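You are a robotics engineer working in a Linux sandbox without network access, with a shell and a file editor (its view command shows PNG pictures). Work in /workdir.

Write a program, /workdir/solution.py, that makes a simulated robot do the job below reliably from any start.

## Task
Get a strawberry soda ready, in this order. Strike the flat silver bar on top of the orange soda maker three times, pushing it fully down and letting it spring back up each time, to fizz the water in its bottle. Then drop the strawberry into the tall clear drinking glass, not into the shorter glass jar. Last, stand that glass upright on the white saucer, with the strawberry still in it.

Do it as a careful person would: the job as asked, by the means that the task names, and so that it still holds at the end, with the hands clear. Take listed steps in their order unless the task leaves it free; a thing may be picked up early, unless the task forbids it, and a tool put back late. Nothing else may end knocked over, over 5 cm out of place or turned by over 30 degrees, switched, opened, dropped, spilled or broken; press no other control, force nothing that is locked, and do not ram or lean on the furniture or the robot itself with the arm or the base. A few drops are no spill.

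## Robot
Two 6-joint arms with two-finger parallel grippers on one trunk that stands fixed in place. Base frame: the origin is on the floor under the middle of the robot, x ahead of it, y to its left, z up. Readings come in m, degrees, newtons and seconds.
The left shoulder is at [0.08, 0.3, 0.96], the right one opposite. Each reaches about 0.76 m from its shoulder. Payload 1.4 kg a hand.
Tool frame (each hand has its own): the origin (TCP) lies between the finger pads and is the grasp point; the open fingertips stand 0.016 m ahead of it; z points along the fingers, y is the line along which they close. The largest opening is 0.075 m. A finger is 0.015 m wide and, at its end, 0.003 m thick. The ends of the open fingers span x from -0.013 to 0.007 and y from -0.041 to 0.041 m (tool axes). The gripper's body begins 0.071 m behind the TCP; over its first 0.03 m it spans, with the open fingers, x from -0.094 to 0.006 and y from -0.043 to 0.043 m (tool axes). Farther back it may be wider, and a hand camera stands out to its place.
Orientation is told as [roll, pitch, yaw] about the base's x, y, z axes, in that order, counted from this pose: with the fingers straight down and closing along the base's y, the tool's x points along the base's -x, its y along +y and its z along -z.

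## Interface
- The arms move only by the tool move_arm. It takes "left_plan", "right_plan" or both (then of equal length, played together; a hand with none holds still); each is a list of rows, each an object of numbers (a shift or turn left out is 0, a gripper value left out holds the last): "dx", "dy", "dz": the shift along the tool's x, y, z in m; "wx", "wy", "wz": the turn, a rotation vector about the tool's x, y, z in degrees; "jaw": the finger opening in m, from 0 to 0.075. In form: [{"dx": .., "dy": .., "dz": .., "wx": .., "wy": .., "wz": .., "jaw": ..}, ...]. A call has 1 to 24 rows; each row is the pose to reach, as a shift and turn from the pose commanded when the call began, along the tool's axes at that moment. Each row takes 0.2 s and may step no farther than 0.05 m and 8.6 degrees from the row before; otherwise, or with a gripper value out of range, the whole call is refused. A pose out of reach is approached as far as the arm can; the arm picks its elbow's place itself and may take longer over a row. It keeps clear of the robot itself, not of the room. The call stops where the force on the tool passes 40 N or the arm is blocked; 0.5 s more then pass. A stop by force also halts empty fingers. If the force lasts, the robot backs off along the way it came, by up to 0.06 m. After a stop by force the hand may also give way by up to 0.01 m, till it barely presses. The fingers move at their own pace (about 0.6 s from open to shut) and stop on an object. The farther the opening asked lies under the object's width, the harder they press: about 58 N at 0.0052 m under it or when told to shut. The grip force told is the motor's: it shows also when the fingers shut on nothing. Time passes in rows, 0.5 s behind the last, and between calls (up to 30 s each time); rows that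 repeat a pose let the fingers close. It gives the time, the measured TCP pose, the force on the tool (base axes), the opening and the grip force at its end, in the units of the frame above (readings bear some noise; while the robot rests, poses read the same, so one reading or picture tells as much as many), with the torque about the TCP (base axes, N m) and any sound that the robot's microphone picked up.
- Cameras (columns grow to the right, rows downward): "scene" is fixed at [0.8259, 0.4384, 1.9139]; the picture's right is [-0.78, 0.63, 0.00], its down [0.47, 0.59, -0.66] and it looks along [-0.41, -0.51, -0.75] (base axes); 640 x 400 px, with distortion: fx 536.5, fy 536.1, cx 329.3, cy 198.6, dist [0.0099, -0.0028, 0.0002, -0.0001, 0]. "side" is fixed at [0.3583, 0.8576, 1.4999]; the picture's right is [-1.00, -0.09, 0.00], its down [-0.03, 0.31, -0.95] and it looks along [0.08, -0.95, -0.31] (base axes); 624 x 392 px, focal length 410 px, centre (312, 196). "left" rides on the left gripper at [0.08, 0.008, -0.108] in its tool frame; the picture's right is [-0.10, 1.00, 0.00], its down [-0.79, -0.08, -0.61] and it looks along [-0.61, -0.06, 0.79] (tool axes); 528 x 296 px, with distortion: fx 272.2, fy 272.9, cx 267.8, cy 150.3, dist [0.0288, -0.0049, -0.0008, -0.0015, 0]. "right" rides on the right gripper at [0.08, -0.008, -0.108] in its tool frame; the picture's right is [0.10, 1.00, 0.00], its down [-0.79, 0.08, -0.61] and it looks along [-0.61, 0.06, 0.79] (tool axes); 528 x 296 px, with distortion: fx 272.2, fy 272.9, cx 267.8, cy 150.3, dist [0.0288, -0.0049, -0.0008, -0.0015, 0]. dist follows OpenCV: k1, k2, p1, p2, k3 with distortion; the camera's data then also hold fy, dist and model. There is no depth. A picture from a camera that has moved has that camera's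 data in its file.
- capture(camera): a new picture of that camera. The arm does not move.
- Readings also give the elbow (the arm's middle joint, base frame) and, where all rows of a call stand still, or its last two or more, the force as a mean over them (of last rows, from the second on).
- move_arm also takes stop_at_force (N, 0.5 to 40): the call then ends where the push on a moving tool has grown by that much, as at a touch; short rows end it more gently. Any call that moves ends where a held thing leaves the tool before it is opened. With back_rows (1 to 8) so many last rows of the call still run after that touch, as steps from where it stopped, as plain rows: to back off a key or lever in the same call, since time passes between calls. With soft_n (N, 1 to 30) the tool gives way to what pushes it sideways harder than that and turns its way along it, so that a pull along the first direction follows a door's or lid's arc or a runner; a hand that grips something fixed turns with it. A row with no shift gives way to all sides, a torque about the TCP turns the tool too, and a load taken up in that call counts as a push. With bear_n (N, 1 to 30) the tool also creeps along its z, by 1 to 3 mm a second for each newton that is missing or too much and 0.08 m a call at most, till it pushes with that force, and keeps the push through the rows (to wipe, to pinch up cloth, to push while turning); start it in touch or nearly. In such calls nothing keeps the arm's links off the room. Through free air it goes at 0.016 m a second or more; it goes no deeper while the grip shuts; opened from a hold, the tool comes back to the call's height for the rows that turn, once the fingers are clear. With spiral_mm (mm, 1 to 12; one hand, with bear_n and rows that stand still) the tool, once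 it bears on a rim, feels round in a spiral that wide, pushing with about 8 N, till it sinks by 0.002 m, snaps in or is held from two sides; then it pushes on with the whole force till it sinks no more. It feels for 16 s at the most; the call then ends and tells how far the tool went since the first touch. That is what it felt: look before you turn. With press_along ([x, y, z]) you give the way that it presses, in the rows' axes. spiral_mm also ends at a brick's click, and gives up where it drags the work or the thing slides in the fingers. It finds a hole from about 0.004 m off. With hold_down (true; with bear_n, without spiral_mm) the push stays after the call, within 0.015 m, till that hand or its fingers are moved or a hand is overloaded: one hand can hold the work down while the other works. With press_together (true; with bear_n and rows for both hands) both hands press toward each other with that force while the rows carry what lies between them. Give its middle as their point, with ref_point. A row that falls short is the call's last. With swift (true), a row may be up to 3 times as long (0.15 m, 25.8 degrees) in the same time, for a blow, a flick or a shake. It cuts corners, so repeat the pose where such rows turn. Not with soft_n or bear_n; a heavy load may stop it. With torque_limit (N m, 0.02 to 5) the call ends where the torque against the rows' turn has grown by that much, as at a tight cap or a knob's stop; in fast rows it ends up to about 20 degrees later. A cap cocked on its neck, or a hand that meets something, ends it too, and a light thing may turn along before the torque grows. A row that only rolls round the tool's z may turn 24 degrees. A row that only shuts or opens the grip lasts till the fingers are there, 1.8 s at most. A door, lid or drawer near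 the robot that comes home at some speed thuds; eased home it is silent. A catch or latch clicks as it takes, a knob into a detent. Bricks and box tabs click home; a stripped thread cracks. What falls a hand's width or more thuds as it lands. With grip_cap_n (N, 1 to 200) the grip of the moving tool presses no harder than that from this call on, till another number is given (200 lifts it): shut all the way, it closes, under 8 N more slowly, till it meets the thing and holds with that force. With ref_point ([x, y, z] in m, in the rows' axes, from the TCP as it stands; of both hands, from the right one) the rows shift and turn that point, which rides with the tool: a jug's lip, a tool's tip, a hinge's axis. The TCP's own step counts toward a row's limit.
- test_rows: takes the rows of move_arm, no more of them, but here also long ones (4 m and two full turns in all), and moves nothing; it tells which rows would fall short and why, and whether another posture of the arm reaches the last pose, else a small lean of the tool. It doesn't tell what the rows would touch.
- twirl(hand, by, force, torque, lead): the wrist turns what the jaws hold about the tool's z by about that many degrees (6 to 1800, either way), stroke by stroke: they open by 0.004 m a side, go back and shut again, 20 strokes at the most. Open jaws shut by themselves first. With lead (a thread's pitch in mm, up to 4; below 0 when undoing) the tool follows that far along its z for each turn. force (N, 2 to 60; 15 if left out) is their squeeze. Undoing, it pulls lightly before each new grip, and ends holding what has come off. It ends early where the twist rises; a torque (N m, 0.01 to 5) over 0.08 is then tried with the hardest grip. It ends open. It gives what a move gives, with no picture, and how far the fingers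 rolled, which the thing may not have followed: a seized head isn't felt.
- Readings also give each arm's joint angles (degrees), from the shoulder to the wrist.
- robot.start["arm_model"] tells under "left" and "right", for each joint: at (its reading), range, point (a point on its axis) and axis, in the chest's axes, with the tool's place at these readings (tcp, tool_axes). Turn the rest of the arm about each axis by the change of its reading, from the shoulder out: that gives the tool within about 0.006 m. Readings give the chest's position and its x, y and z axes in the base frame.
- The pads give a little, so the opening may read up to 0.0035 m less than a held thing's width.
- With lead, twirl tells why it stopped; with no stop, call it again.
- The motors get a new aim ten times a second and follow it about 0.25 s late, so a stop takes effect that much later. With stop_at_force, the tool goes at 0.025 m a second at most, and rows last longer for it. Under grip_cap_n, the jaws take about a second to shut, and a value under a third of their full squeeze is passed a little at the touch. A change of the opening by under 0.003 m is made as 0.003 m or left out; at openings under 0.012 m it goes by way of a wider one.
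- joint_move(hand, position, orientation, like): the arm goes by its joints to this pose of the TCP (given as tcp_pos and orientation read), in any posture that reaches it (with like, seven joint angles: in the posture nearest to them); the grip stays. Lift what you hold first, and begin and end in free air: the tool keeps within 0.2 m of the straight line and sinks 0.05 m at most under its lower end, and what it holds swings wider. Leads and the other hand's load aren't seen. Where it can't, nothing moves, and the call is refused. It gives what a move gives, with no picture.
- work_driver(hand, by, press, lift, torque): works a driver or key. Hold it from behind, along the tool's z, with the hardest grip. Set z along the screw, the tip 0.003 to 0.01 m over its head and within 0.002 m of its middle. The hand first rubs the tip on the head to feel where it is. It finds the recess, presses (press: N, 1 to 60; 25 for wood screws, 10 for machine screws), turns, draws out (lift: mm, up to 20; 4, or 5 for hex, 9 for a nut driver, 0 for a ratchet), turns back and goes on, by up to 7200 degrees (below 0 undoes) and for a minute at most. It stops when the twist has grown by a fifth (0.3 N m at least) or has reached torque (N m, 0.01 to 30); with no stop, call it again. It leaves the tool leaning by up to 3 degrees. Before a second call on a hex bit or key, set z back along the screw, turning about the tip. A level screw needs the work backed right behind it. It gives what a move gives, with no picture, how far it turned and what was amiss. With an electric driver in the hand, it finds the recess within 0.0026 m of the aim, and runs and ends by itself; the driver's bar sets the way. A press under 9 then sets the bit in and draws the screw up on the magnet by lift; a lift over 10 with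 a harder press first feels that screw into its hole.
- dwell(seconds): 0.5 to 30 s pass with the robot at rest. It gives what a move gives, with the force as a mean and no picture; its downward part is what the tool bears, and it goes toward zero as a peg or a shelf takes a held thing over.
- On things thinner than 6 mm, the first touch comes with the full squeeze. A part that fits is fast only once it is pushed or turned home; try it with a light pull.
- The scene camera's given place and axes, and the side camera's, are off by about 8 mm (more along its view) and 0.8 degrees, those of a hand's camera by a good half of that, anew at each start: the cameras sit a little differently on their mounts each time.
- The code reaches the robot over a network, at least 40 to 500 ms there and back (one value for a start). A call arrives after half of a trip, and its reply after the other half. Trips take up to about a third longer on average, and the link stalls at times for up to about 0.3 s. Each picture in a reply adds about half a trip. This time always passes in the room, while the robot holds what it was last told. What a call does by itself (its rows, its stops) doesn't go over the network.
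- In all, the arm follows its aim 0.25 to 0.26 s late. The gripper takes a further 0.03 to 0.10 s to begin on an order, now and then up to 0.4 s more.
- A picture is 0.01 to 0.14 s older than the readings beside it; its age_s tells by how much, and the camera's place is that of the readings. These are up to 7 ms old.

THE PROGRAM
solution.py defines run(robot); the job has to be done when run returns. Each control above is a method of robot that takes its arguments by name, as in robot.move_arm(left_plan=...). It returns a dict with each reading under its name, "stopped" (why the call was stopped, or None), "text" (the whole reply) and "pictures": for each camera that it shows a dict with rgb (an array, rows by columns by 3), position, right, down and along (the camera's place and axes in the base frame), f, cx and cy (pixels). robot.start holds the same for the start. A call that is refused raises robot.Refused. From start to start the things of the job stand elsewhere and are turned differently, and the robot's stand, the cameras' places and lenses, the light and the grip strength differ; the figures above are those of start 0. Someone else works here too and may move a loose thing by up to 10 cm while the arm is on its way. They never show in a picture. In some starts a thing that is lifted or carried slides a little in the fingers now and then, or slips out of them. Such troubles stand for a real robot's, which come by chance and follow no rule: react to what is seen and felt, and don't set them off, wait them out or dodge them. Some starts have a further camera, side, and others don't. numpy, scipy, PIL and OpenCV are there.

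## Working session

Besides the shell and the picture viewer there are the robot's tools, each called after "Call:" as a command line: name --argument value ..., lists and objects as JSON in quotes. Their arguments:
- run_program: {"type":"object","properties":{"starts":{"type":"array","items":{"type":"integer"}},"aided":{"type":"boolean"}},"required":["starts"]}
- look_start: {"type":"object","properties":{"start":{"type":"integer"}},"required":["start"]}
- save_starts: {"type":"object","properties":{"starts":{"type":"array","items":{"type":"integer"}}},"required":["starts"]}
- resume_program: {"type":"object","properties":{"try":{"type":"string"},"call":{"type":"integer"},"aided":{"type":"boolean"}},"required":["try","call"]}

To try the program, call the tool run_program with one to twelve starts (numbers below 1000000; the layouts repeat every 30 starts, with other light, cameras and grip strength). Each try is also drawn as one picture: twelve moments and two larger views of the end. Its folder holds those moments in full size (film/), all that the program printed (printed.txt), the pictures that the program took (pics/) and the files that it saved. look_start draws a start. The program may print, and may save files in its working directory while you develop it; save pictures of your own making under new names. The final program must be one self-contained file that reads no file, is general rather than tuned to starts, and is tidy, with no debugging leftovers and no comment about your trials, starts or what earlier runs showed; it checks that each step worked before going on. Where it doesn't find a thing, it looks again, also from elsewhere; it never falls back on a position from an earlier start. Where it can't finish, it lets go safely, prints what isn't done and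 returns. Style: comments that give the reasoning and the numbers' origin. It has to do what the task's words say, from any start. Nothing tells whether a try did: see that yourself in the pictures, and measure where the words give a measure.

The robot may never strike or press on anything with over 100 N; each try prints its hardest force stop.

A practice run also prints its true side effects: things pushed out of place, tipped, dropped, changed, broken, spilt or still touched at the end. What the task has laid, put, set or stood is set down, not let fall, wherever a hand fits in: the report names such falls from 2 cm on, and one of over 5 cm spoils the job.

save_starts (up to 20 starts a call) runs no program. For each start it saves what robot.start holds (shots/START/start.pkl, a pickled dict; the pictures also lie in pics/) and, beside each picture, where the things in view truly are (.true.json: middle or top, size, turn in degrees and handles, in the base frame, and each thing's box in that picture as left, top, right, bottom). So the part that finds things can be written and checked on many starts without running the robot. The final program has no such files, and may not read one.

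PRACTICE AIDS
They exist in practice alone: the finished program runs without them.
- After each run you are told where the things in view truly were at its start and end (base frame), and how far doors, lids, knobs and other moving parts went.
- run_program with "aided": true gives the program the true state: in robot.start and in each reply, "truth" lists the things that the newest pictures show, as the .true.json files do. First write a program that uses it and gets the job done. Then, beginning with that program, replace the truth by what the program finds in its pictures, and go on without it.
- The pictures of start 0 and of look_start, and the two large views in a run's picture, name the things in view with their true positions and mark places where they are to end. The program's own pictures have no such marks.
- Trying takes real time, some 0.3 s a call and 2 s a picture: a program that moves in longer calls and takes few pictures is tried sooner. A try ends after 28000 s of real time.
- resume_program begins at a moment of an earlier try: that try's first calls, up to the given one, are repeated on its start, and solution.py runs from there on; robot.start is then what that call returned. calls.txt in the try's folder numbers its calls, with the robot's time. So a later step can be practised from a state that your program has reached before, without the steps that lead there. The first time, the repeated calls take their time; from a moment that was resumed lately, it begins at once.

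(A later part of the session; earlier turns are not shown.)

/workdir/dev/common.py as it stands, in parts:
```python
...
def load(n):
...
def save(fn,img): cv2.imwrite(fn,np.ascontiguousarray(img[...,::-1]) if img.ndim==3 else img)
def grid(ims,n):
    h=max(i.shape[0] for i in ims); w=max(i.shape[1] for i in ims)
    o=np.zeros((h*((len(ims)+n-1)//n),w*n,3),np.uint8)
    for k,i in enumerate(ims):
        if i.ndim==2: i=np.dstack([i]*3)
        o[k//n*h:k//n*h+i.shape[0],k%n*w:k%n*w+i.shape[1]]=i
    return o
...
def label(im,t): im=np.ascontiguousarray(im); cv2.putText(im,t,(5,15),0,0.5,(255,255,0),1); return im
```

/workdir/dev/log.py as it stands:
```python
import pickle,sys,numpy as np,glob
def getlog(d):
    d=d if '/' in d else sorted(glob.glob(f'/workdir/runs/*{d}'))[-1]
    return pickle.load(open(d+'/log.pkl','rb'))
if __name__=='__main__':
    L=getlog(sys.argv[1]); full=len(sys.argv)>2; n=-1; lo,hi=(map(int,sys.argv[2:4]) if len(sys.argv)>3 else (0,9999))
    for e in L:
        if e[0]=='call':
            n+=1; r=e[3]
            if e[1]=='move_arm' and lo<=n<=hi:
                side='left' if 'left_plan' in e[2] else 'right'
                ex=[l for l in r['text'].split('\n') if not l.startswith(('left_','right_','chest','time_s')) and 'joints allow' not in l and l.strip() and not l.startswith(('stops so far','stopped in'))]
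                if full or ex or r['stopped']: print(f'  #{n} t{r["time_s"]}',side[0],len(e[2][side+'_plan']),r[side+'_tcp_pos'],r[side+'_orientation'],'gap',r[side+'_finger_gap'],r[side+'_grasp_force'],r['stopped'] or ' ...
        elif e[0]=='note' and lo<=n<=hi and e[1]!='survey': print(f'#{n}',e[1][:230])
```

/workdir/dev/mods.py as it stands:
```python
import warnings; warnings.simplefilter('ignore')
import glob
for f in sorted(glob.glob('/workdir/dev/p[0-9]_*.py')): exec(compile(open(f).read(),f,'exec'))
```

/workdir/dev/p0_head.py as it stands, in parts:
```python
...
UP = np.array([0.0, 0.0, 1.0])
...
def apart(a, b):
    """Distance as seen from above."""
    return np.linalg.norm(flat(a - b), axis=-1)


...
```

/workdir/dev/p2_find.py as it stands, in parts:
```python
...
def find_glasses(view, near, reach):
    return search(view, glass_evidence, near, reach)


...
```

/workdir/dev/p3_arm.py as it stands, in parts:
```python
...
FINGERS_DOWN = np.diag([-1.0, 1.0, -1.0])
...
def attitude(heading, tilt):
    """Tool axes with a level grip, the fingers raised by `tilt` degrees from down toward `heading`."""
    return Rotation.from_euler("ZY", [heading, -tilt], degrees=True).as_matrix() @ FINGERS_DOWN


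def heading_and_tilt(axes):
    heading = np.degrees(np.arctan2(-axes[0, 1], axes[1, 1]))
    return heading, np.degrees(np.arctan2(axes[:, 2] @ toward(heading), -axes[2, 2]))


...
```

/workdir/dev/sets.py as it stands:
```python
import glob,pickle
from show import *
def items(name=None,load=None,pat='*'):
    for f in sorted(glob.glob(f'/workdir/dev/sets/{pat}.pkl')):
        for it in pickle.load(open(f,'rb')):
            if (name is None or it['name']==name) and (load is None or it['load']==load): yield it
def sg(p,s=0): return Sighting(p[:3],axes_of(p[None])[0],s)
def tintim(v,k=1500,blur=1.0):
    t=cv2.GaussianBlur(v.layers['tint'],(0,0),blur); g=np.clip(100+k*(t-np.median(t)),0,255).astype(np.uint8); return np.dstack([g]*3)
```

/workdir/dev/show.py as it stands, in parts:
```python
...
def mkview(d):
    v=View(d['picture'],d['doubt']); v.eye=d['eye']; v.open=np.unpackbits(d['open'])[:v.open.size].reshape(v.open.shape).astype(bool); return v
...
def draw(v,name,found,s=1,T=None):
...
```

View /workdir/dev/o.png

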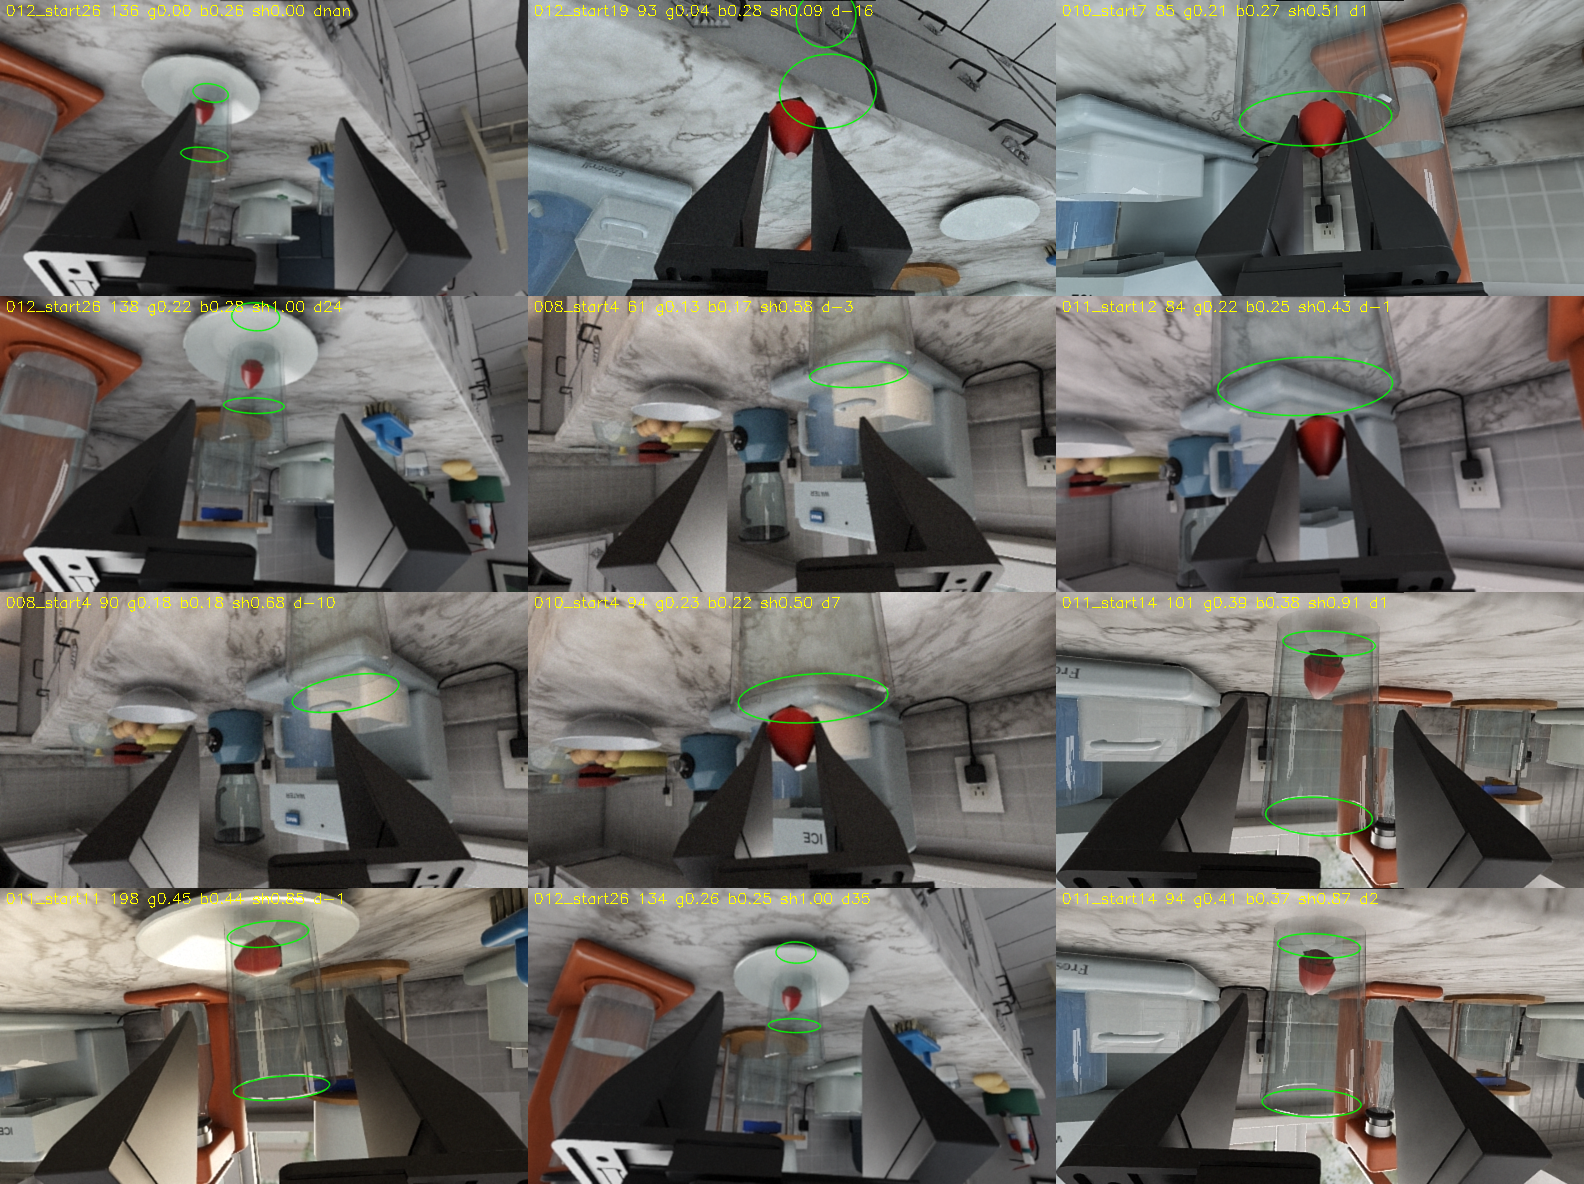

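```bash
cd /workdir/dev && export OMP_NUM_THREADS=1 OPENBLAS_NUM_THREADS=1 && python3 log.py 012_start22 104 150 | cut -c1-210; python3 log.py 012_start22 174 196 | cut -c1-210 | grep -v lower; python3 show.py 012_start22 107 110 124 129 134 183
```

```text
#104 glass [[[0.4630, -0.1660, 0.9060], 0.3600, 0.9800], [[0.4600, -0.1610, 0.9080], 0.3400, 1.0000]] true [0.459, -0.143, 0.945]
  #105 t161.9 l 5 [0.4208, -0.114, 1.0485] [0.0, -53.9, -48.7] gap 0.0748 0.0  
  #106 t163.1 l 3 [0.4197, -0.1133, 0.975] [-0.1, -54.8, -48.6] gap 0.0748 0.0  
#107 glass [[[0.4640, -0.1630, 0.9060], 0.5200, 1.0000], [[0.5240, -0.2600, 0.8640], 0.3500, 0.9400]] true [0.459, -0.143, 0.945]
  #108 t164.6 l 1 [0.4206, -0.1162, 0.9625] [-0.1, -54.0, -48.7] gap 0.0748 0.0  
  #109 t165.4 l 1 [0.4253, -0.1207, 0.9704] [-0.1, -54.8, -48.7] gap 0.0748 0.1  
  #110 t166.2 l 1 [0.4252, -0.1208, 0.9705] [-0.1, -54.9, -48.7] gap 0.0748 0.0  
  #111 t167.0 l 1 [0.4231, -0.1175, 0.9625] [-0.1, -54.1, -48.7] gap 0.0748 0.1  
  #112 t167.9 l 1 [0.4224, -0.1172, 0.9621] [-0.1, -53.8, -48.7] gap 0.0748 0.0  
  #113 t168.7 l 1 [0.4243, -0.1199, 0.9711] [-0.1, -54.2, -48.7] gap 0.0748 0.1  
#114 glass [[[0.4590, -0.1580, 0.9100], 0.5700, 1.0000], [[0.4590, -0.1580, 0.9100], 0.5700, 1.0000]] true [0.459, -0.143, 0.945]
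  #115 t170.2 l 1 [0.431, -0.1265, 0.9798] [-0.1, -55.2, -48.7] gap 0.0748 0.0  
  #116 t171.0 l 1 [0.431, -0.128, 0.9758] [-0.1, -55.3, -48.7] gap 0.0748 0.1  
  #117 t171.8 l 1 [0.4295, -0.1258, 0.9692] [-0.1, -54.9, -48.7] gap 0.0748 0.0  
  #118 t172.6 l 1 [0.4296, -0.1257, 0.9681] [-0.1, -54.8, -48.7] gap 0.0748 0.1  
  #119 t173.4 l 1 [0.4299, -0.1265, 0.9684] [-0.1, -54.6, -48.8] gap 0.0748 0.0  
  #120 t174.2 l 1 [0.4303, -0.1269, 0.9711] [-0.1, -54.6, -48.7] gap 0.0748 0.1  
#121 glass [[[0.4610, -0.1600, 0.9070], 0.5400, 1.0000], [[0.4610, -0.1610, 0.9070], 0.5400, 1.0000]] true [0.459, -0.143, 0.945]
  #122 t176.1 l 3 [0.4577, -0.1584, 0.9716] [-0.1, -54.9, -48.8] gap 0.0748 0.1  
  #123 t177.5 l 1 [0.4578, -0.159, 0.9728] [-0.4, -54.7, -48.7] gap 0.0669 21.0  
#123 glass gap 0.0669
#124 held gripped [0.0518, 0.0, 0.0402] [[[0.0553, 0.0005, 0.0386], [-0.0022, -0.003, 1.0], 0.2482, 0.5476]] 0.0669
  #125 t179.1 l 2 [0.454, -0.1534, 0.9827] [0.0, -51.5, -49.1] gap 0.0669 21.0  
  #126 t180.1 l 2 [0.4592, -0.1583, 0.9977] [-0.1, -53.8, -48.8] gap 0.0669 21.1  
  #127 t180.9 l 1 [0.4596, -0.1599, 0.9995] [-0.1, -54.3, -49.0] gap 0.0669 21.7  
  #128 t185.4 l 19 [0.4663, -0.0268, 1.025] [3.7, -57.0, 16.9] gap 0.0668 20.9  
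  #129 t186.2 l 1 [0.4714, -0.0161, 1.0002] [3.4, -54.7, 19.0] gap 0.0668 21.1  
  #130 t187.0 l 1 [0.4702, -0.0176, 1.0109] [-0.4, -55.2, 22.1] gap 0.0668 20.6  
#131 held beside [0.0518, 0.0, 0.0402] [[[0.0568, -0.0046, 0.034], [-0.0648, -0.0022, 0.9979], 0.1614, 0.4048]] 0.0668
#131 saucer [[[0.6330, 0.1920, 0.8560], 0.4800, 1.0000], [[0.5240, 0.0980, 0.8910], 0.3400, 0.4400]] true [0.518, 0.106, 0.902]
  #132 t190.1 l 8 [0.5708, 0.0804, 1.0184] [-1.7, -54.4, 21.1] gap 0.0668 20.7  
  #133 t190.9 l 1 [0.5772, 0.0781, 1.0103] [-0.9, -54.8, 19.8] gap 0.0668 21.3  
#134 held beside [0.0518, 0.0, 0.0402] [[[0.0487, -0.001, 0.0381], [-0.0052, -0.0199, 0.9998], 0.1943, 0.5476]] 0.0668
#134 saucer [[[0.7050, 0.3100, 0.9260], 0.4000, 1.0000], [[0.6860, 0.2960, 0.9300], 0.3900, 1.0000]] true [0.518, 0.106, 0.902]
#134 SETBACK the saucer isn't where it was
  #135 t195.8 l 18 [0.4617, -0.1518, 0.9989] [-3.6, -53.2, -45.1] gap 0.0668 20.9  
  #136 t196.6 l 1 [0.4577, -0.1584, 1.0015] [-0.3, -54.0, -49.3] gap 0.0668 20.9  
  #137 t197.4 l 1 [0.4598, -0.1601, 1.0044] [0.3, -54.8, -49.4] gap 0.0668 21.1  
  #138 t198.2 l 1 [0.4574, -0.157, 0.9769] [0.2, -53.6, -49.4] gap 0.0668 20.7  
  #139 t199.0 l 1 [0.4596, -0.1603, 0.9748] [-0.1, -55.3, -48.8] gap 0.0668 20.8  
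#139 lower 0.0020 [0.0056, -0.0059, 0.0282] [-48.8822, 55.3001] 0.0668
  #140 t199.8 l 1 [0.4594, -0.1598, 0.9749] [-0.1, -55.8, -48.8] gap 0.0668 20.6  
#140 lower 0.0021 [0.0049, -0.0043, 0.0211] [-48.8827, 55.8001] 0.0668
  #141 t200.7 l 1 [0.4601, -0.1591, 0.975] [-0.2, -56.0, -48.7] gap 0.0668 21.0  
#141 lower 0.0022 [0.0036, -0.0034, 0.014] [-48.8658, 56.0002] 0.0668
  #142 t201.5 l 1 [0.4595, -0.1581, 0.9738] [-0.2, -55.5, -48.7] gap 0.0668 21.1  
#142 lower 0.0010 [0.0028, -0.0035, 0.0082] [-48.8648, 55.5002] 0.0668
#143 held down [0.0518, 0.0, 0.0402] [[[0.0527, -0.0016, 0.0368], [0.0112, 0.049, 0.9987], 0.2315, 0.5476]] 0.0668
#143 saucer down [[[0.6329, 0.1922, 0.89], -0.0000, 0.0000]] true [0.518, 0.106, 0.902]
  #144 t203.1 l 1 [0.4588, -0.1585, 0.9739] [-0.2, -55.5, -48.8] gap 0.075 0.1  
  #145 t204.9 l 6 [0.4141, -0.1078, 0.9716] [-0.2, -55.1, -48.7] gap 0.075 0.1  
  #146 t206.1 l 3 [0.4127, -0.1063, 1.0441] [-0.4, -53.7, -48.7] gap 0.075 0.1  
  #147 t207.7 l 5 [0.3668, -0.0538, 1.0549] [-0.6, -30.0, -48.9] gap 0.075 0.1  
#148 glass [[[0.4630, -0.1650, 0.9060], 0.4500, 1.0000], [[0.4600, -0.1610, 0.9210], 0.2100, 1.0000]] true [0.459, -0.145, 0.945]
  #149 t211.2 l 11 [0.5139, 0.2134, 1.0551] [0.0, -25.0, -11.1] gap 0.075 0.1  
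#150 saucer [[[0.5320, 0.1010, 0.8890], 0.5800, 0.6700], [[0.5280, 0.1030, 0.8920], 0.5700, 0.6500]] true [0.518, 0.106, 0.902]
  #174 t235.2 l 1 [0.4556, -0.1584, 0.9668] [-0.4, -54.8, -48.6] gap 0.0668 23.3  
#174 glass gap 0.0668
#175 held gripped [0.0456, 0.0, 0.0374] [[[0.0504, -0.0002, 0.04], [0.0386, -0.0044, 0.9992], 0.3277, 0.6190]] 0.0668
  #176 t236.6 l 2 [0.4516, -0.152, 0.9763] [-0.1, -51.3, -49.0] gap 0.0668 23.3  
  #177 t237.7 l 2 [0.457, -0.1578, 0.9908] [0.2, -53.9, -49.1] gap 0.0668 23.3  
  #178 t239.0 l 1 [0.4592, -0.1604, 0.9938] [0.3, -55.1, -49.1] gap 0.0684 20.7  
  #179 t243.4 l 19 [0.4668, -0.0254, 1.0191] [3.3, -56.8, 17.2] gap 0.0684 21.2  
  #180 t244.2 l 1 [0.4726, -0.0165, 0.9994] [1.9, -55.2, 20.5] gap 0.0684 21.5  
#181 held beside [0.0456, 0.0, 0.0374] [[[0.0657, -0.0012, 0.0489], [0.0281, -0.0179, 0.9994], 0.2209, 0.5476]] 0.0684
#181 saucer [[[0.6340, 0.1960, 0.8600], 0.5000, 1.0000], [[0.6180, 0.1860, 0.8640], 0.4900, 1.0000]] true [0.518, 0.106, 0.902]
  #182 t247.1 l 8 [0.5733, 0.0819, 1.0028] [-0.7, -54.2, 20.6] gap 0.0684 21.6  
#183 held beside [0.0456, 0.0, 0.0374] [[[0.0509, -0.0021, 0.0449], [0.0234, 0.0082, 0.9997], 0.2049, 0.5595]] 0.0684
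#183 saucer [[[0.7080, 0.3130, 0.9250], 0.4000, 1.0000], [[0.6830, 0.0930, 0.9230], 0.2700, 0.9000]] true [0.531, 0.17, 0.902]
#183 SETBACK the saucer isn't where it was
  #184 t252.2 l 19 [0.4595, -0.1489, 0.999] [-4.4, -53.7, -44.2] gap 0.0684 21.4  
  #185 t253.0 l 1 [0.4541, -0.1582, 0.9963] [-0.5, -54.0, -49.6] gap 0.0684 21.6  
  #186 t253.8 l 1 [0.4577, -0.159, 0.9983] [0.3, -54.9, -49.4] gap 0.0684 21.3  
  #187 t254.6 l 1 [0.4604, -0.1625, 0.994] [0.5, -57.2, -49.5] gap 0.0684 21.4  
  #188 t255.4 l 1 [0.4619, -0.1609, 0.9933] [0.2, -57.1, -49.2] gap 0.0684 21.7  
  #189 t256.4 l 1 [0.4587, -0.1588, 0.9919] [0.2, -55.8, -49.2] gap 0.0684 21.0  
  #190 t257.3 l 1 [0.4579, -0.1586, 0.9917] [0.3, -55.8, -49.3] gap 0.0684 20.6  
  #191 t258.1 l 1 [0.4574, -0.1593, 0.991] [0.1, -55.7, -49.2] gap 0.0684 21.4  
#192 held down [0.0456, 0.0, 0.0374] [[[0.0566, 0.0005, 0.0369], [0.0253, -0.0636, 0.9977], 0.2797, 0.5833]] 0.0684
#192 saucer down [[[0.6335, 0.1958, 0.89], -0.0000, 0.0000]] true [0.531, 0.17, 0.902]
  #193 t259.7 l 1 [0.4529, -0.1533, 0.9843] [-0.1, -53.4, -48.9] gap 0.075 0.1  
  #194 t261.5 l 6 [0.4037, -0.0982, 0.966] [-0.4, -50.3, -48.6] gap 0.075 0.2  
  #195 t262.8 l 3 [0.4028, -0.0972, 1.0501] [-0.3, -49.7, -48.7] gap 0.075 0.0  
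  #196 t264.1 l 4 [0.3669, -0.0542, 1.0549] [-0.5, -29.8, -48.7] gap 0.075 0.0  
```

View /workdir/dev/o.png

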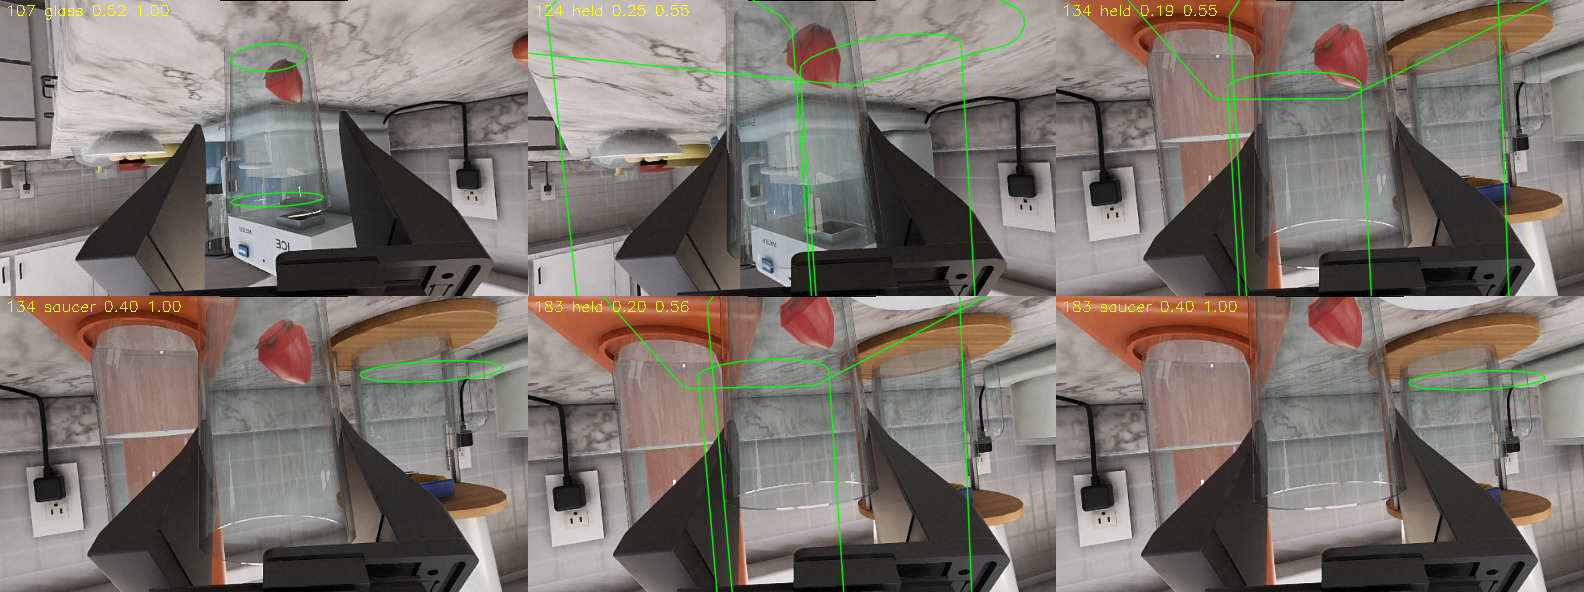

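```bash
cd /workdir/dev && export OMP_NUM_THREADS=1 OPENBLAS_NUM_THREADS=1 && cat > t28.py <<'E'
from sets import *
ims=[]
for run in sorted(glob.glob('/workdir/runs/012_*')):
    L=getlog(run); n=-1; S=[]
    for k,e in enumerate(L):
        if e[0]=='call': n+=1; 
        elif e[0]=='spot' and e[1]=='saucer':
            s=L[k+1][1]; tag=s.split()[1] if s.split()[1] in('low','down') else 'beside' if any(x[0]=='held' for x in L[k-2:k]) else 'vantage'
            T=e[4]; c=np.array(T['saucer']['centre'])-[0,0,.012]; f=e[3]
            print(run[-7:],n,tag,[(((x['place']-c)*1e3).round().astype(int).tolist(),round(float(x['score']),2),round(float(x['share']),2)) for x in f[:1]])
            if tag!='vantage' and len(S)<3: S.append(label(draw(mkview(e[2]),'saucer',f),f'{run[-7:]} {n} {tag}'))
    if len(S)==3: ims+=S
save('o.png',cv2.resize(grid(ims,3),None,fx=.75,fy=.75,interpolation=cv2.INTER_AREA))
E
python3 t28.py
```

```text
start15 30 vantage [([-5, -5, -2], 0.61, 1.0)]
start19 30 vantage [([2, -1, 0], 0.73, 1.0)]
start20 28 vantage [([3, -6, -2], 0.9, 1.0)]
start20 92 vantage [([2, -6, -1], 0.92, 1.0)]
start20 95 low [([2, -3, 2], 0.8, 0.98)]
start20 117 beside [([0, -4, -5], 0.46, 0.62)]
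start20 128 down [([1, -2, 0], 0.45, 0.65)]
start20 133 vantage [([2, -6, -1], 0.86, 1.0)]
start21 30 vantage [([6, -1, 2], 0.65, 1.0)]
start21 106 vantage [([6, 1, 2], 0.66, 1.0)]
start21 109 low [([3, 5, 5], 0.67, 1.0)]
start21 136 beside [([8, 2, 8], 0.38, 0.56)]
start21 148 down [([10, 4, 4], 0.42, 0.6)]
start21 153 vantage [([9, 1, 0], 0.6, 1.0)]
start22 30 vantage [([3, -8, 8], 0.81, 1.0)]
start22 98 vantage [([4, -9, 7], 0.78, 0.98)]
start22 101 low [([1, -4, 10], 0.57, 0.81)]
start22 131 beside [([115, 86, -34], 0.48, 1.0)]
start22 134 beside [([187, 204, 36], 0.4, 1.0)]
start22 143 down [([115, 86, 0], -0.0, 0.0)]
start22 150 vantage [([14, -5, -1], 0.58, 0.67)]
start22 152 vantage [([6, -8, 6], 0.81, 1.0)]
start22 155 low [([1, -5, 11], 0.58, 0.79)]
start22 181 beside [([116, 90, -30], 0.5, 1.0)]
start22 183 beside [([177, 143, 35], 0.4, 1.0)]
start22 192 down [([103, 26, 0], -0.0, 0.0)]
start22 199 vantage [([12, -3, 2], 0.5, 0.62)]
start22 201 vantage [([7, -6, 6], 0.84, 1.0)]
start22 204 low [([1, -4, 10], 0.64, 0.9)]
start22 227 beside [([7, -2, 0], 0.27, 0.5)]
start22 237 down [([11, -4, 9], 0.35, 0.54)]
start22 242 vantage [([6, -6, 6], 0.8, 1.0)]
start23 30 vantage [([0, -1, 1], 0.61, 1.0)]
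start23 100 vantage [([1, -2, 1], 0.62, 1.0)]
start23 103 low [([0, -2, 2], 0.51, 0.94)]
start23 133 beside [([1, -3, -4], 0.25, 0.46)]
start23 147 down [([5, -2, 0], 0.38, 0.54)]
start23 152 vantage [([4, -1, -3], 0.6, 1.0)]
start24 30 vantage [([-7, -10, -16], 0.97, 1.0)]
start25 30 vantage [([-9, -13, -19], 0.85, 0.94)]
start25 96 vantage [([-9, -12, -17], 0.92, 1.0)]
start25 99 low [([0, -5, -24], 0.66, 0.75)]
start25 128 beside [([-10, -5, -17], 0.46, 0.56)]
start25 139 down [([-11, -13, -10], 0.38, 0.58)]
start25 144 vantage [([-11, -14, -15], 0.89, 1.0)]
start26 30 vantage [([-6, 18, -19], 0.56, 1.0)]
start26 92 vantage [([-6, 15, 9], 0.85, 1.0)]
start26 95 low [([0, 7, 11], 0.79, 0.92)]
start26 117 beside [([0, 10, 2], 0.5, 0.67)]
start26 129 down [([9, 9, 11], 0.44, 0.56)]
start26 164 vantage [([-8, 14, -23], 0.44, 1.0)]
start26 167 low [([4, 13, -29], 0.59, 0.83)]
start27 30 vantage [([3, -3, 4], 0.84, 1.0)]
start27 95 vantage [([-6, 14, 17], 0.85, 1.0)]
start27 98 low [([-5, 13, 14], 0.31, 0.5)]
start27 122 beside [([-4, 15, 14], 0.56, 0.83)]
start27 134 down [([-3, 16, 12], 0.31, 0.48)]
start27 139 vantage [([-4, 16, 14], 0.83, 1.0)]
```

View /workdir/dev/o.png

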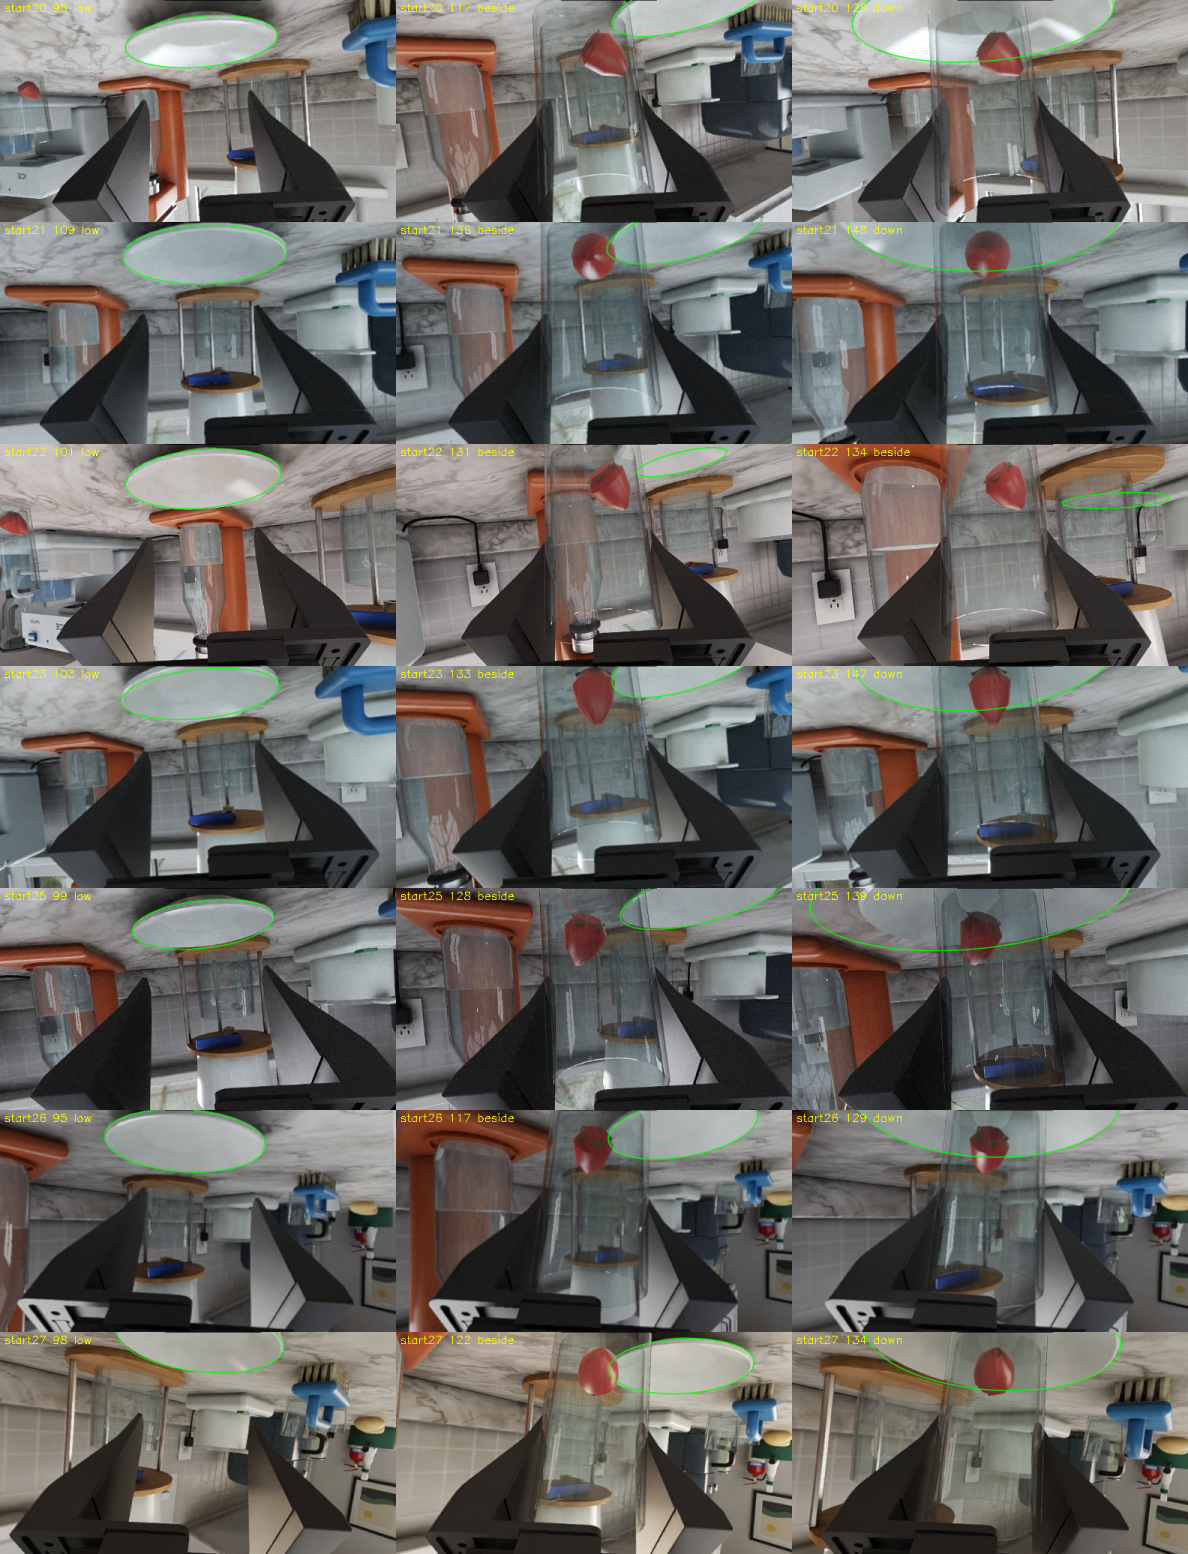

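```bash
cd /workdir/dev && export OMP_NUM_THREADS=1 OPENBLAS_NUM_THREADS=1 && cat > t29.py <<'E'
from sets import *
for run in sorted(glob.glob(f'/workdir/runs/{sys.argv[1]}_*')):
    L=getlog(run); n=-1; est={}; held={}
    for k,e in enumerate(L):
        if e[0]=='call': n+=1; 
        elif e[0]=='held':
            _,tag,near,place,axes=e; d=L[k-2]; v=mkview(d[2]); v.level=near[2]; f=find_glasses(v,near,0.02)
            T=d[4]; held[tag]=(near,f[0] if f else None,axes,T)
            if tag=='gripped' and f:
                R=attitude(heading_and_tilt(axes)[0],0)@FINGERS_DOWN
                print('   gripped fit-foot',((f[0].place-near)@R*1e3).round(),round(f[0].score,2))
        elif e[0]=='spot' and e[1]=='saucer':
            s=L[k+1][1]; tag=s.split()[1] if s.split()[1] in('low','down') else 'beside' if any(x[0]=='held' for x in L[k-2:k]) else 'vantage'
            if e[3]: est[tag]=e[3][0]['place']
            if tag=='down':
                T=e[4]; near,f,axes,_=held['down']; g=T['water glass']; off=np.array(T['saucer']['centre'])-np.array(g['centre'])
                if apart(off,0*off)>0.05: continue
                R=attitude(heading_and_tilt(axes)[0],0)@FINGERS_DOWN
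                ideal=near+off
                o=lambda x:str((x@R*1e3).round()[:2].astype(int).tolist()).ljust(10)
                print(run[-7:],'true s-g',o(off),'tilt',g['tilt'],'| errors:',' '.join(t+' '+o(est[t]-ideal) for t in('vantage','low','beside','down') if t in est),'| heldfit-foot',((f.place-near)@R*1e3).round(),(f.axes[:,2]@R).round(2)[:2],round(f.score,2),'rel err',o(est['down']-f.place-off))
E
python3 t29.py 012
```

```text
   gripped fit-foot [ 0.  0. -1.] 0.33
start20 true s-g [4, 3]     tilt 2 | errors: vantage [-9, -4]   low [-9, -1]   beside [-10, -3]  down [-11, 0]   | heldfit-foot [-2. -2. -1.] [-0.    0.06] 0.16 rel err [-9, 2]   
   gripped fit-foot [-5.  3. -3.] 0.31
start21 true s-g [-5, 0]    tilt 2 | errors: vantage [-3, 0]    low [-5, 5]    beside [-1, 1]    down [2, 3]     | heldfit-foot [ -3.   2. -14.] [ 0.   -0.02] 0.29 rel err [5, 1]    
   gripped fit-foot [-6. -1. -5.] 0.27
   gripped fit-foot [-2.  1. -5.] 0.33
   gripped fit-foot [-4.  2. -3.] 0.3
start22 true s-g [-2, -3]   tilt 1 | errors: vantage [-2, -2]   low [-8, -2]   beside [-3, 2]    down [2, 2]     | heldfit-foot [-6.  0. -4.] [-0.03  0.01] 0.17 rel err [7, 1]    
   gripped fit-foot [ 0. -1. -1.] 0.33
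start23 true s-g [1, 3]     tilt 1 | errors: vantage [-7, -3]   low [-8, -3]   beside [-6, -4]   down [-2, -3]   | heldfit-foot [  2.  -3. -10.] [ 0.02 -0.01] 0.27 rel err [-4, 0]   
   gripped fit-foot [ 4.  1. -3.] 0.32
start25 true s-g [9, 2]     tilt 0 | errors: vantage [-15, -9]  low [-6, -4]   beside [-15, -2]  down [-18, -10] | heldfit-foot [  5.  -1. -14.] [ 0.02 -0.02] 0.26 rel err [-23, -9] 
   gripped fit-foot [ 1. -1. -2.] 0.32
start26 true s-g [-5, -2]   tilt 3 | errors: vantage [0, 10]    low [-2, 0]    beside [0, 2]     down [6, -5]    | heldfit-foot [  3.  -2. -13.] [ 0.03 -0.01] 0.26 rel err [3, -3]   
   gripped fit-foot [-3.  2. -1.] 0.32
start27 true s-g [-3, -7]   tilt 1 | errors: vantage [0, 6]     low [1, 5]     beside [2, 6]     down [4, 6]     | heldfit-foot [-5.  2. -1.] [-0.03 -0.04] 0.28 rel err [9, 4]    
```

```bash
cd /workdir/dev && export OMP_NUM_THREADS=1 OPENBLAS_NUM_THREADS=1 && cat > t30.py <<'E'
from sets import *
ims=[]
for run in sorted(glob.glob(f'/workdir/runs/{sys.argv[1]}_*')):
    L=getlog(run); n=-1
    for k,e in enumerate(L):
        if e[0]=='call':
            n+=1
            if 'left_tcp_pos' in e[3]: last=e[3]
        elif e[0]=='held':
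            _,tag,near,place,axes=e; d=L[k-2]; v=mkview(d[2]); v.level=near[2]; f=find_glasses(v,near,0.02); T=d[4]
            R=attitude(heading_and_tilt(axes)[0],0)@FINGERS_DOWN; g=T['water glass']; b=np.array(T['strawberry']['centre'])
            red=(v.layers['red']>0.25)&v.open; nn,lab,st,cen=cv2.connectedComponentsWithStats(red.astype(np.uint8)); j=1+np.argmax(st[1:,4])
            o=lambda x:str((x@R*1e3).round().astype(int).tolist()).ljust(15)
            print(run[-7:],n,tag.ljust(7),'true foot-pred',o(np.array(g['centre'])-.055*UP-near),'tilt',g['tilt'],'foot z',round(g['centre'][2]-.945,3),'fit-pred',o(f[0].place-near),round(f[0].score,2),'berry in glass',o(b-g['centre']+.055*UP),'px',cen[j].round(),st[j,4],'gap',min(last['left_finger_gap'],last['right_finger_gap']))
            if run[-2:] in('22','25'): ims.append(label(draw(v,'glass',f),f'{run[-7:]} {n} {tag}'))
save('o.png',grid(ims,3))
E
python3 t30.py 012
```

```text
start20 110 gripped true foot-pred [-12, 3, -6]    tilt 0 foot z 0.0 fit-pred [0, 0, -1]      0.33 berry in glass [7, 13, 25]     px [277.  75.] 2481 gap 0.0627
start20 117 beside  true foot-pred [-8, -1, 0]     tilt 4 foot z 0.043 fit-pred [1, -2, 0]      0.29 berry in glass [9, 14, 26]     px [278.  73.] 2388 gap 0.0627
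start20 128 down    true foot-pred [-12, 1, -1]    tilt 2 foot z 0.006 fit-pred [-2, -2, -1]    0.16 berry in glass [8, 13, 25]     px [278.  74.] 2379 gap 0.0627
start21 130 gripped true foot-pred [-10, 7, -13]   tilt 0 foot z 0.0 fit-pred [-5, 3, -3]     0.31 berry in glass [-11, 0, 24]    px [264.  46.] 2718 gap 0.0653
start21 136 beside  true foot-pred [-5, 1, -10]    tilt 1 foot z 0.038 fit-pred [1, 2, -16]     0.36 berry in glass [-11, 1, 25]    px [264.  43.] 2575 gap 0.0649
start21 148 down    true foot-pred [-9, 0, -8]     tilt 2 foot z 0.006 fit-pred [-3, 2, -14]    0.29 berry in glass [-10, 0, 24]    px [261.  46.] 2666 gap 0.0649
start22 124 gripped true foot-pred [-14, 10, -17]  tilt 0 foot z 0.0 fit-pred [-6, -1, -5]    0.27 berry in glass [8, 13, 25]     px [287.  57.] 2271 gap 0.0669
start22 131 beside  true foot-pred [-4, 5, -10]    tilt 4 foot z 0.045 fit-pred [-13, -3, 1]    0.14 berry in glass [10, 13, 26]    px [287.  55.] 2351 gap 0.0668
start22 134 beside  true foot-pred [-8, 3, -12]    tilt 3 foot z 0.043 fit-pred [-4, -2, 3]     0.18 berry in glass [10, 13, 26]    px [287.  55.] 2386 gap 0.0668
start22 143 down    true foot-pred [-15, 9, -18]   tilt 1 foot z 0.0 fit-pred [-5, 1, -3]     0.26 berry in glass [8, 11, 26]     px [287.  57.] 2313 gap 0.0668
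start22 175 gripped true foot-pred [-12, 12, -18]  tilt 0 foot z 0.0 fit-pred [-2, 1, -5]     0.33 berry in glass [8, 11, 25]     px [289.  73.] 1852 gap 0.0668
start22 181 beside  true foot-pred [-2, 4, -37]    tilt 4 foot z 0.014 fit-pred [-9, -1, -26]   0.16 berry in glass [10, 14, 26]    px [281.  24.] 2238 gap 0.0684
start22 183 beside  true foot-pred [-5, 3, -37]    tilt 1 foot z 0.017 fit-pred [-1, -3, -9]    0.16 berry in glass [9, 13, 25]     px [281.  23.] 2206 gap 0.0684
start22 192 down    true foot-pred [-13, 9, -41]   tilt 1 foot z 0.001 fit-pred [-10, 0, -10]   0.26 berry in glass [8, 12, 24]     px [281.  23.] 2216 gap 0.0684
start22 220 gripped true foot-pred [-11, 11, -19]  tilt 0 foot z 0.0 fit-pred [-4, 2, -3]     0.3 berry in glass [8, 12, 25]     px [289.  62.] 2163 gap 0.0666
start22 227 beside  true foot-pred [-3, 4, -11]    tilt 5 foot z 0.046 fit-pred [-4, -3, -1]    0.23 berry in glass [9, 14, 26]     px [289.  59.] 2280 gap 0.0658
start22 237 down    true foot-pred [-10, 2, -14]   tilt 1 foot z 0.006 fit-pred [-6, 0, -4]     0.17 berry in glass [7, 12, 25]     px [288.  58.] 2259 gap 0.0658
start23 126 gripped true foot-pred [-7, 3, -8]     tilt 0 foot z 0.0 fit-pred [0, -1, -1]     0.33 berry in glass [1, 4, 25]      px [264.  39.] 2874 gap 0.0679
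start23 133 beside  true foot-pred [-5, 1, -3]     tilt 1 foot z 0.042 fit-pred [6, -1, -28]    0.31 berry in glass [2, 4, 24]      px [264.  38.] 3052 gap 0.0679
start23 147 down    true foot-pred [-8, -1, -4]    tilt 1 foot z 0.006 fit-pred [2, -3, -10]    0.27 berry in glass [2, 3, 24]      px [264.  38.] 2991 gap 0.0679
start25 122 gripped true foot-pred [0, -6, 16]     tilt 1 foot z 0.0 fit-pred [4, 1, -3]      0.32 berry in glass [12, -9, 26]    px [251.  67.] 2334 gap 0.065
start25 128 beside  true foot-pred [-3, -1, 17]    tilt 3 foot z 0.043 fit-pred [5, -2, 1]      0.28 berry in glass [12, -11, 26]   px [250.  67.] 2603 gap 0.064
start25 139 down    true foot-pred [-4, 1, 17]     tilt 0 foot z 0.005 fit-pred [5, -1, -14]    0.26 berry in glass [12, -10, 26]   px [249.  68.] 2360 gap 0.0638
start26 112 gripped true foot-pred [-2, 0, -7]     tilt 3 foot z 0.001 fit-pred [1, -1, -2]     0.32 berry in glass [14, -3, 25]    px [262.  50.] 1956 gap 0.065
start26 117 beside  true foot-pred [-6, -5, -12]   tilt 4 foot z 0.035 fit-pred [-2, -4, -14]   0.24 berry in glass [13, -3, 25]    px [262.  52.] 2161 gap 0.065
start26 129 down    true foot-pred [-7, -5, -15]   tilt 3 foot z 0.006 fit-pred [3, -2, -13]    0.26 berry in glass [14, -3, 25]    px [262.  52.] 2004 gap 0.065
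start27 116 gripped true foot-pred [-3, 4, -13]    tilt 0 foot z 0.0 fit-pred [-3, 2, -1]     0.32 berry in glass [-6, -1, 21]    px [271.  53.] 2666 gap 0.0627
start27 122 beside  true foot-pred [-5, -6, -15]   tilt 1 foot z 0.035 fit-pred [-2, 3, -6]     0.35 berry in glass [-7, -1, 21]    px [269.  52.] 2405 gap 0.0627
start27 134 down    true foot-pred [-6, -8, -16]   tilt 1 foot z 0.006 fit-pred [-5, 2, -1]     0.28 berry in glass [-6, -1, 20]    px [269.  54.] 2387 gap 0.0627
```

```bash
cd /workdir/dev && export OMP_NUM_THREADS=1 OPENBLAS_NUM_THREADS=1 && cat > t31.py <<'E'
import pickle,numpy as np
R=pickle.load(open('ev.pkl','rb'))
for lab,sel in (('high empty',lambda r:not r['load'] and not r['low']),('low empty',lambda r:not r['load'] and r['low']),('berry far',lambda r:r['load']=='berry' and r['share']>0.75),('berry near',lambda r:r['load']=='berry' and r['share']<=0.75)):
    S=[r for r in R if sel(r)]
    if not S: continue
    g=np.sort([r['good']/max(r['share'],.5) for r in S]); b=np.sort([r['bad']/max(r['badshare'],.5) for r in S])[::-1]
    print(lab,len(S),'top',sum(r['top'] for r in S),'good',g[:10].round(2),'bad',b[:10].round(2),np.median(b).round(2))
E
python3 t31.py; for s in "AW=1.5" "OW=0.7 AW=1.3" "OS=0.25"; do echo $s; SET="$s" python3 ev.py glass | grep fails; python3 t31.py; done
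```

```text
high empty 169 top 168 good [0.   0.22 0.22 0.26 0.26 0.43 0.45 0.45 0.45 0.46] bad [0.6  0.55 0.54 0.44 0.44 0.44 0.44 0.43 0.41 0.39] 0.24
low empty 74 top 74 good [0.39 0.41 0.43 0.45 0.47 0.47 0.5  0.5  0.52 0.53] bad [0.69 0.65 0.61 0.53 0.53 0.51 0.49 0.48 0.47 0.47] 0.37
berry far 28 top 28 good [0.42 0.42 0.55 0.58 0.6  0.61 0.62 0.62 0.64 0.64] bad [0.46 0.4  0.39 0.39 0.38 0.37 0.36 0.36 0.35 0.29] 0.27
berry near 46 top 45 good [0.09 0.41 0.42 0.43 0.45 0.53 0.55 0.57 0.59 0.6 ] bad [0.44 0.42 0.42 0.37 0.37 0.37 0.36 0.35 0.34 0.34] 0.3
AW=1.5
fails [('12_start19', 93, 'berry', 0.08, 0.29), ('12_start26', 134, '', 0.31, 0.35), ('12_start26', 136, '', 0.0, 0.34), ('12_start26', 138, '', 0.28, 0.47)]
high empty 169 top 166 good [0.   0.28 0.28 0.31 0.37 0.47 0.51 0.53 0.53 0.53] bad [0.69 0.67 0.65 0.51 0.5  0.5  0.49 0.48 0.47 0.47] 0.29
low empty 74 top 74 good [0.49 0.49 0.5  0.53 0.57 0.59 0.61 0.62 0.63 0.63] bad [0.74 0.71 0.65 0.64 0.63 0.63 0.63 0.61 0.61 0.59] 0.45
berry far 27 top 27 good [0.49 0.5  0.61 0.64 0.65 0.65 0.65 0.68 0.68 0.69] bad [0.49 0.45 0.44 0.43 0.43 0.41 0.4  0.4  0.37 0.34] 0.3
berry near 47 top 46 good [0.17 0.45 0.49 0.53 0.54 0.6  0.62 0.63 0.64 0.66] bad [0.51 0.48 0.45 0.39 0.39 0.39 0.38 0.37 0.36 0.36] 0.3
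OW=0.7 AW=1.3
fails [('12_start19', 93, 'berry', 0.06, 0.25), ('12_start26', 136, '', 0.0, 0.29), ('12_start26', 138, '', 0.22, 0.38)]
high empty 169 top 167 good [0.   0.22 0.24 0.26 0.31 0.41 0.44 0.45 0.45 0.45] bad [0.64 0.61 0.6  0.5  0.44 0.44 0.44 0.43 0.42 0.4 ] 0.24
low empty 74 top 74 good [0.41 0.42 0.43 0.44 0.46 0.53 0.54 0.54 0.54 0.54] bad [0.64 0.62 0.56 0.56 0.55 0.55 0.54 0.54 0.53 0.53] 0.39
berry far 28 top 28 good [0.42 0.42 0.53 0.54 0.57 0.57 0.57 0.57 0.58 0.58] bad [0.43 0.43 0.39 0.38 0.36 0.36 0.36 0.33 0.32 0.28] 0.24
berry near 46 top 45 good [0.13 0.38 0.41 0.43 0.45 0.52 0.53 0.53 0.55 0.57] bad [0.41 0.38 0.36 0.35 0.34 0.33 0.33 0.33 0.32 0.31] 0.25
OS=0.25
fails [('12_start19', 93, 'berry', 0.04, 0.27), ('12_start26', 136, '', 0.0, 0.24), ('12_start26', 138, '', 0.18, 0.3)]
high empty 169 top 167 good [0.   0.18 0.22 0.23 0.28 0.4  0.41 0.41 0.41 0.42] bad [0.6  0.5  0.5  0.49 0.41 0.41 0.4  0.4  0.39 0.36] 0.22
low empty 74 top 74 good [0.36 0.37 0.41 0.42 0.42 0.42 0.46 0.47 0.48 0.49] bad [0.65 0.61 0.57 0.53 0.51 0.5  0.49 0.48 0.47 0.45] 0.33
berry far 29 top 29 good [0.4  0.4  0.51 0.54 0.56 0.57 0.57 0.57 0.59 0.6 ] bad [0.42 0.42 0.4  0.38 0.37 0.36 0.35 0.35 0.34 0.34] 0.26
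berry near 45 top 44 good [0.09 0.34 0.39 0.41 0.41 0.5  0.53 0.54 0.55 0.56] bad [0.42 0.4  0.36 0.36 0.36 0.35 0.35 0.32 0.32 0.31] 0.27
```

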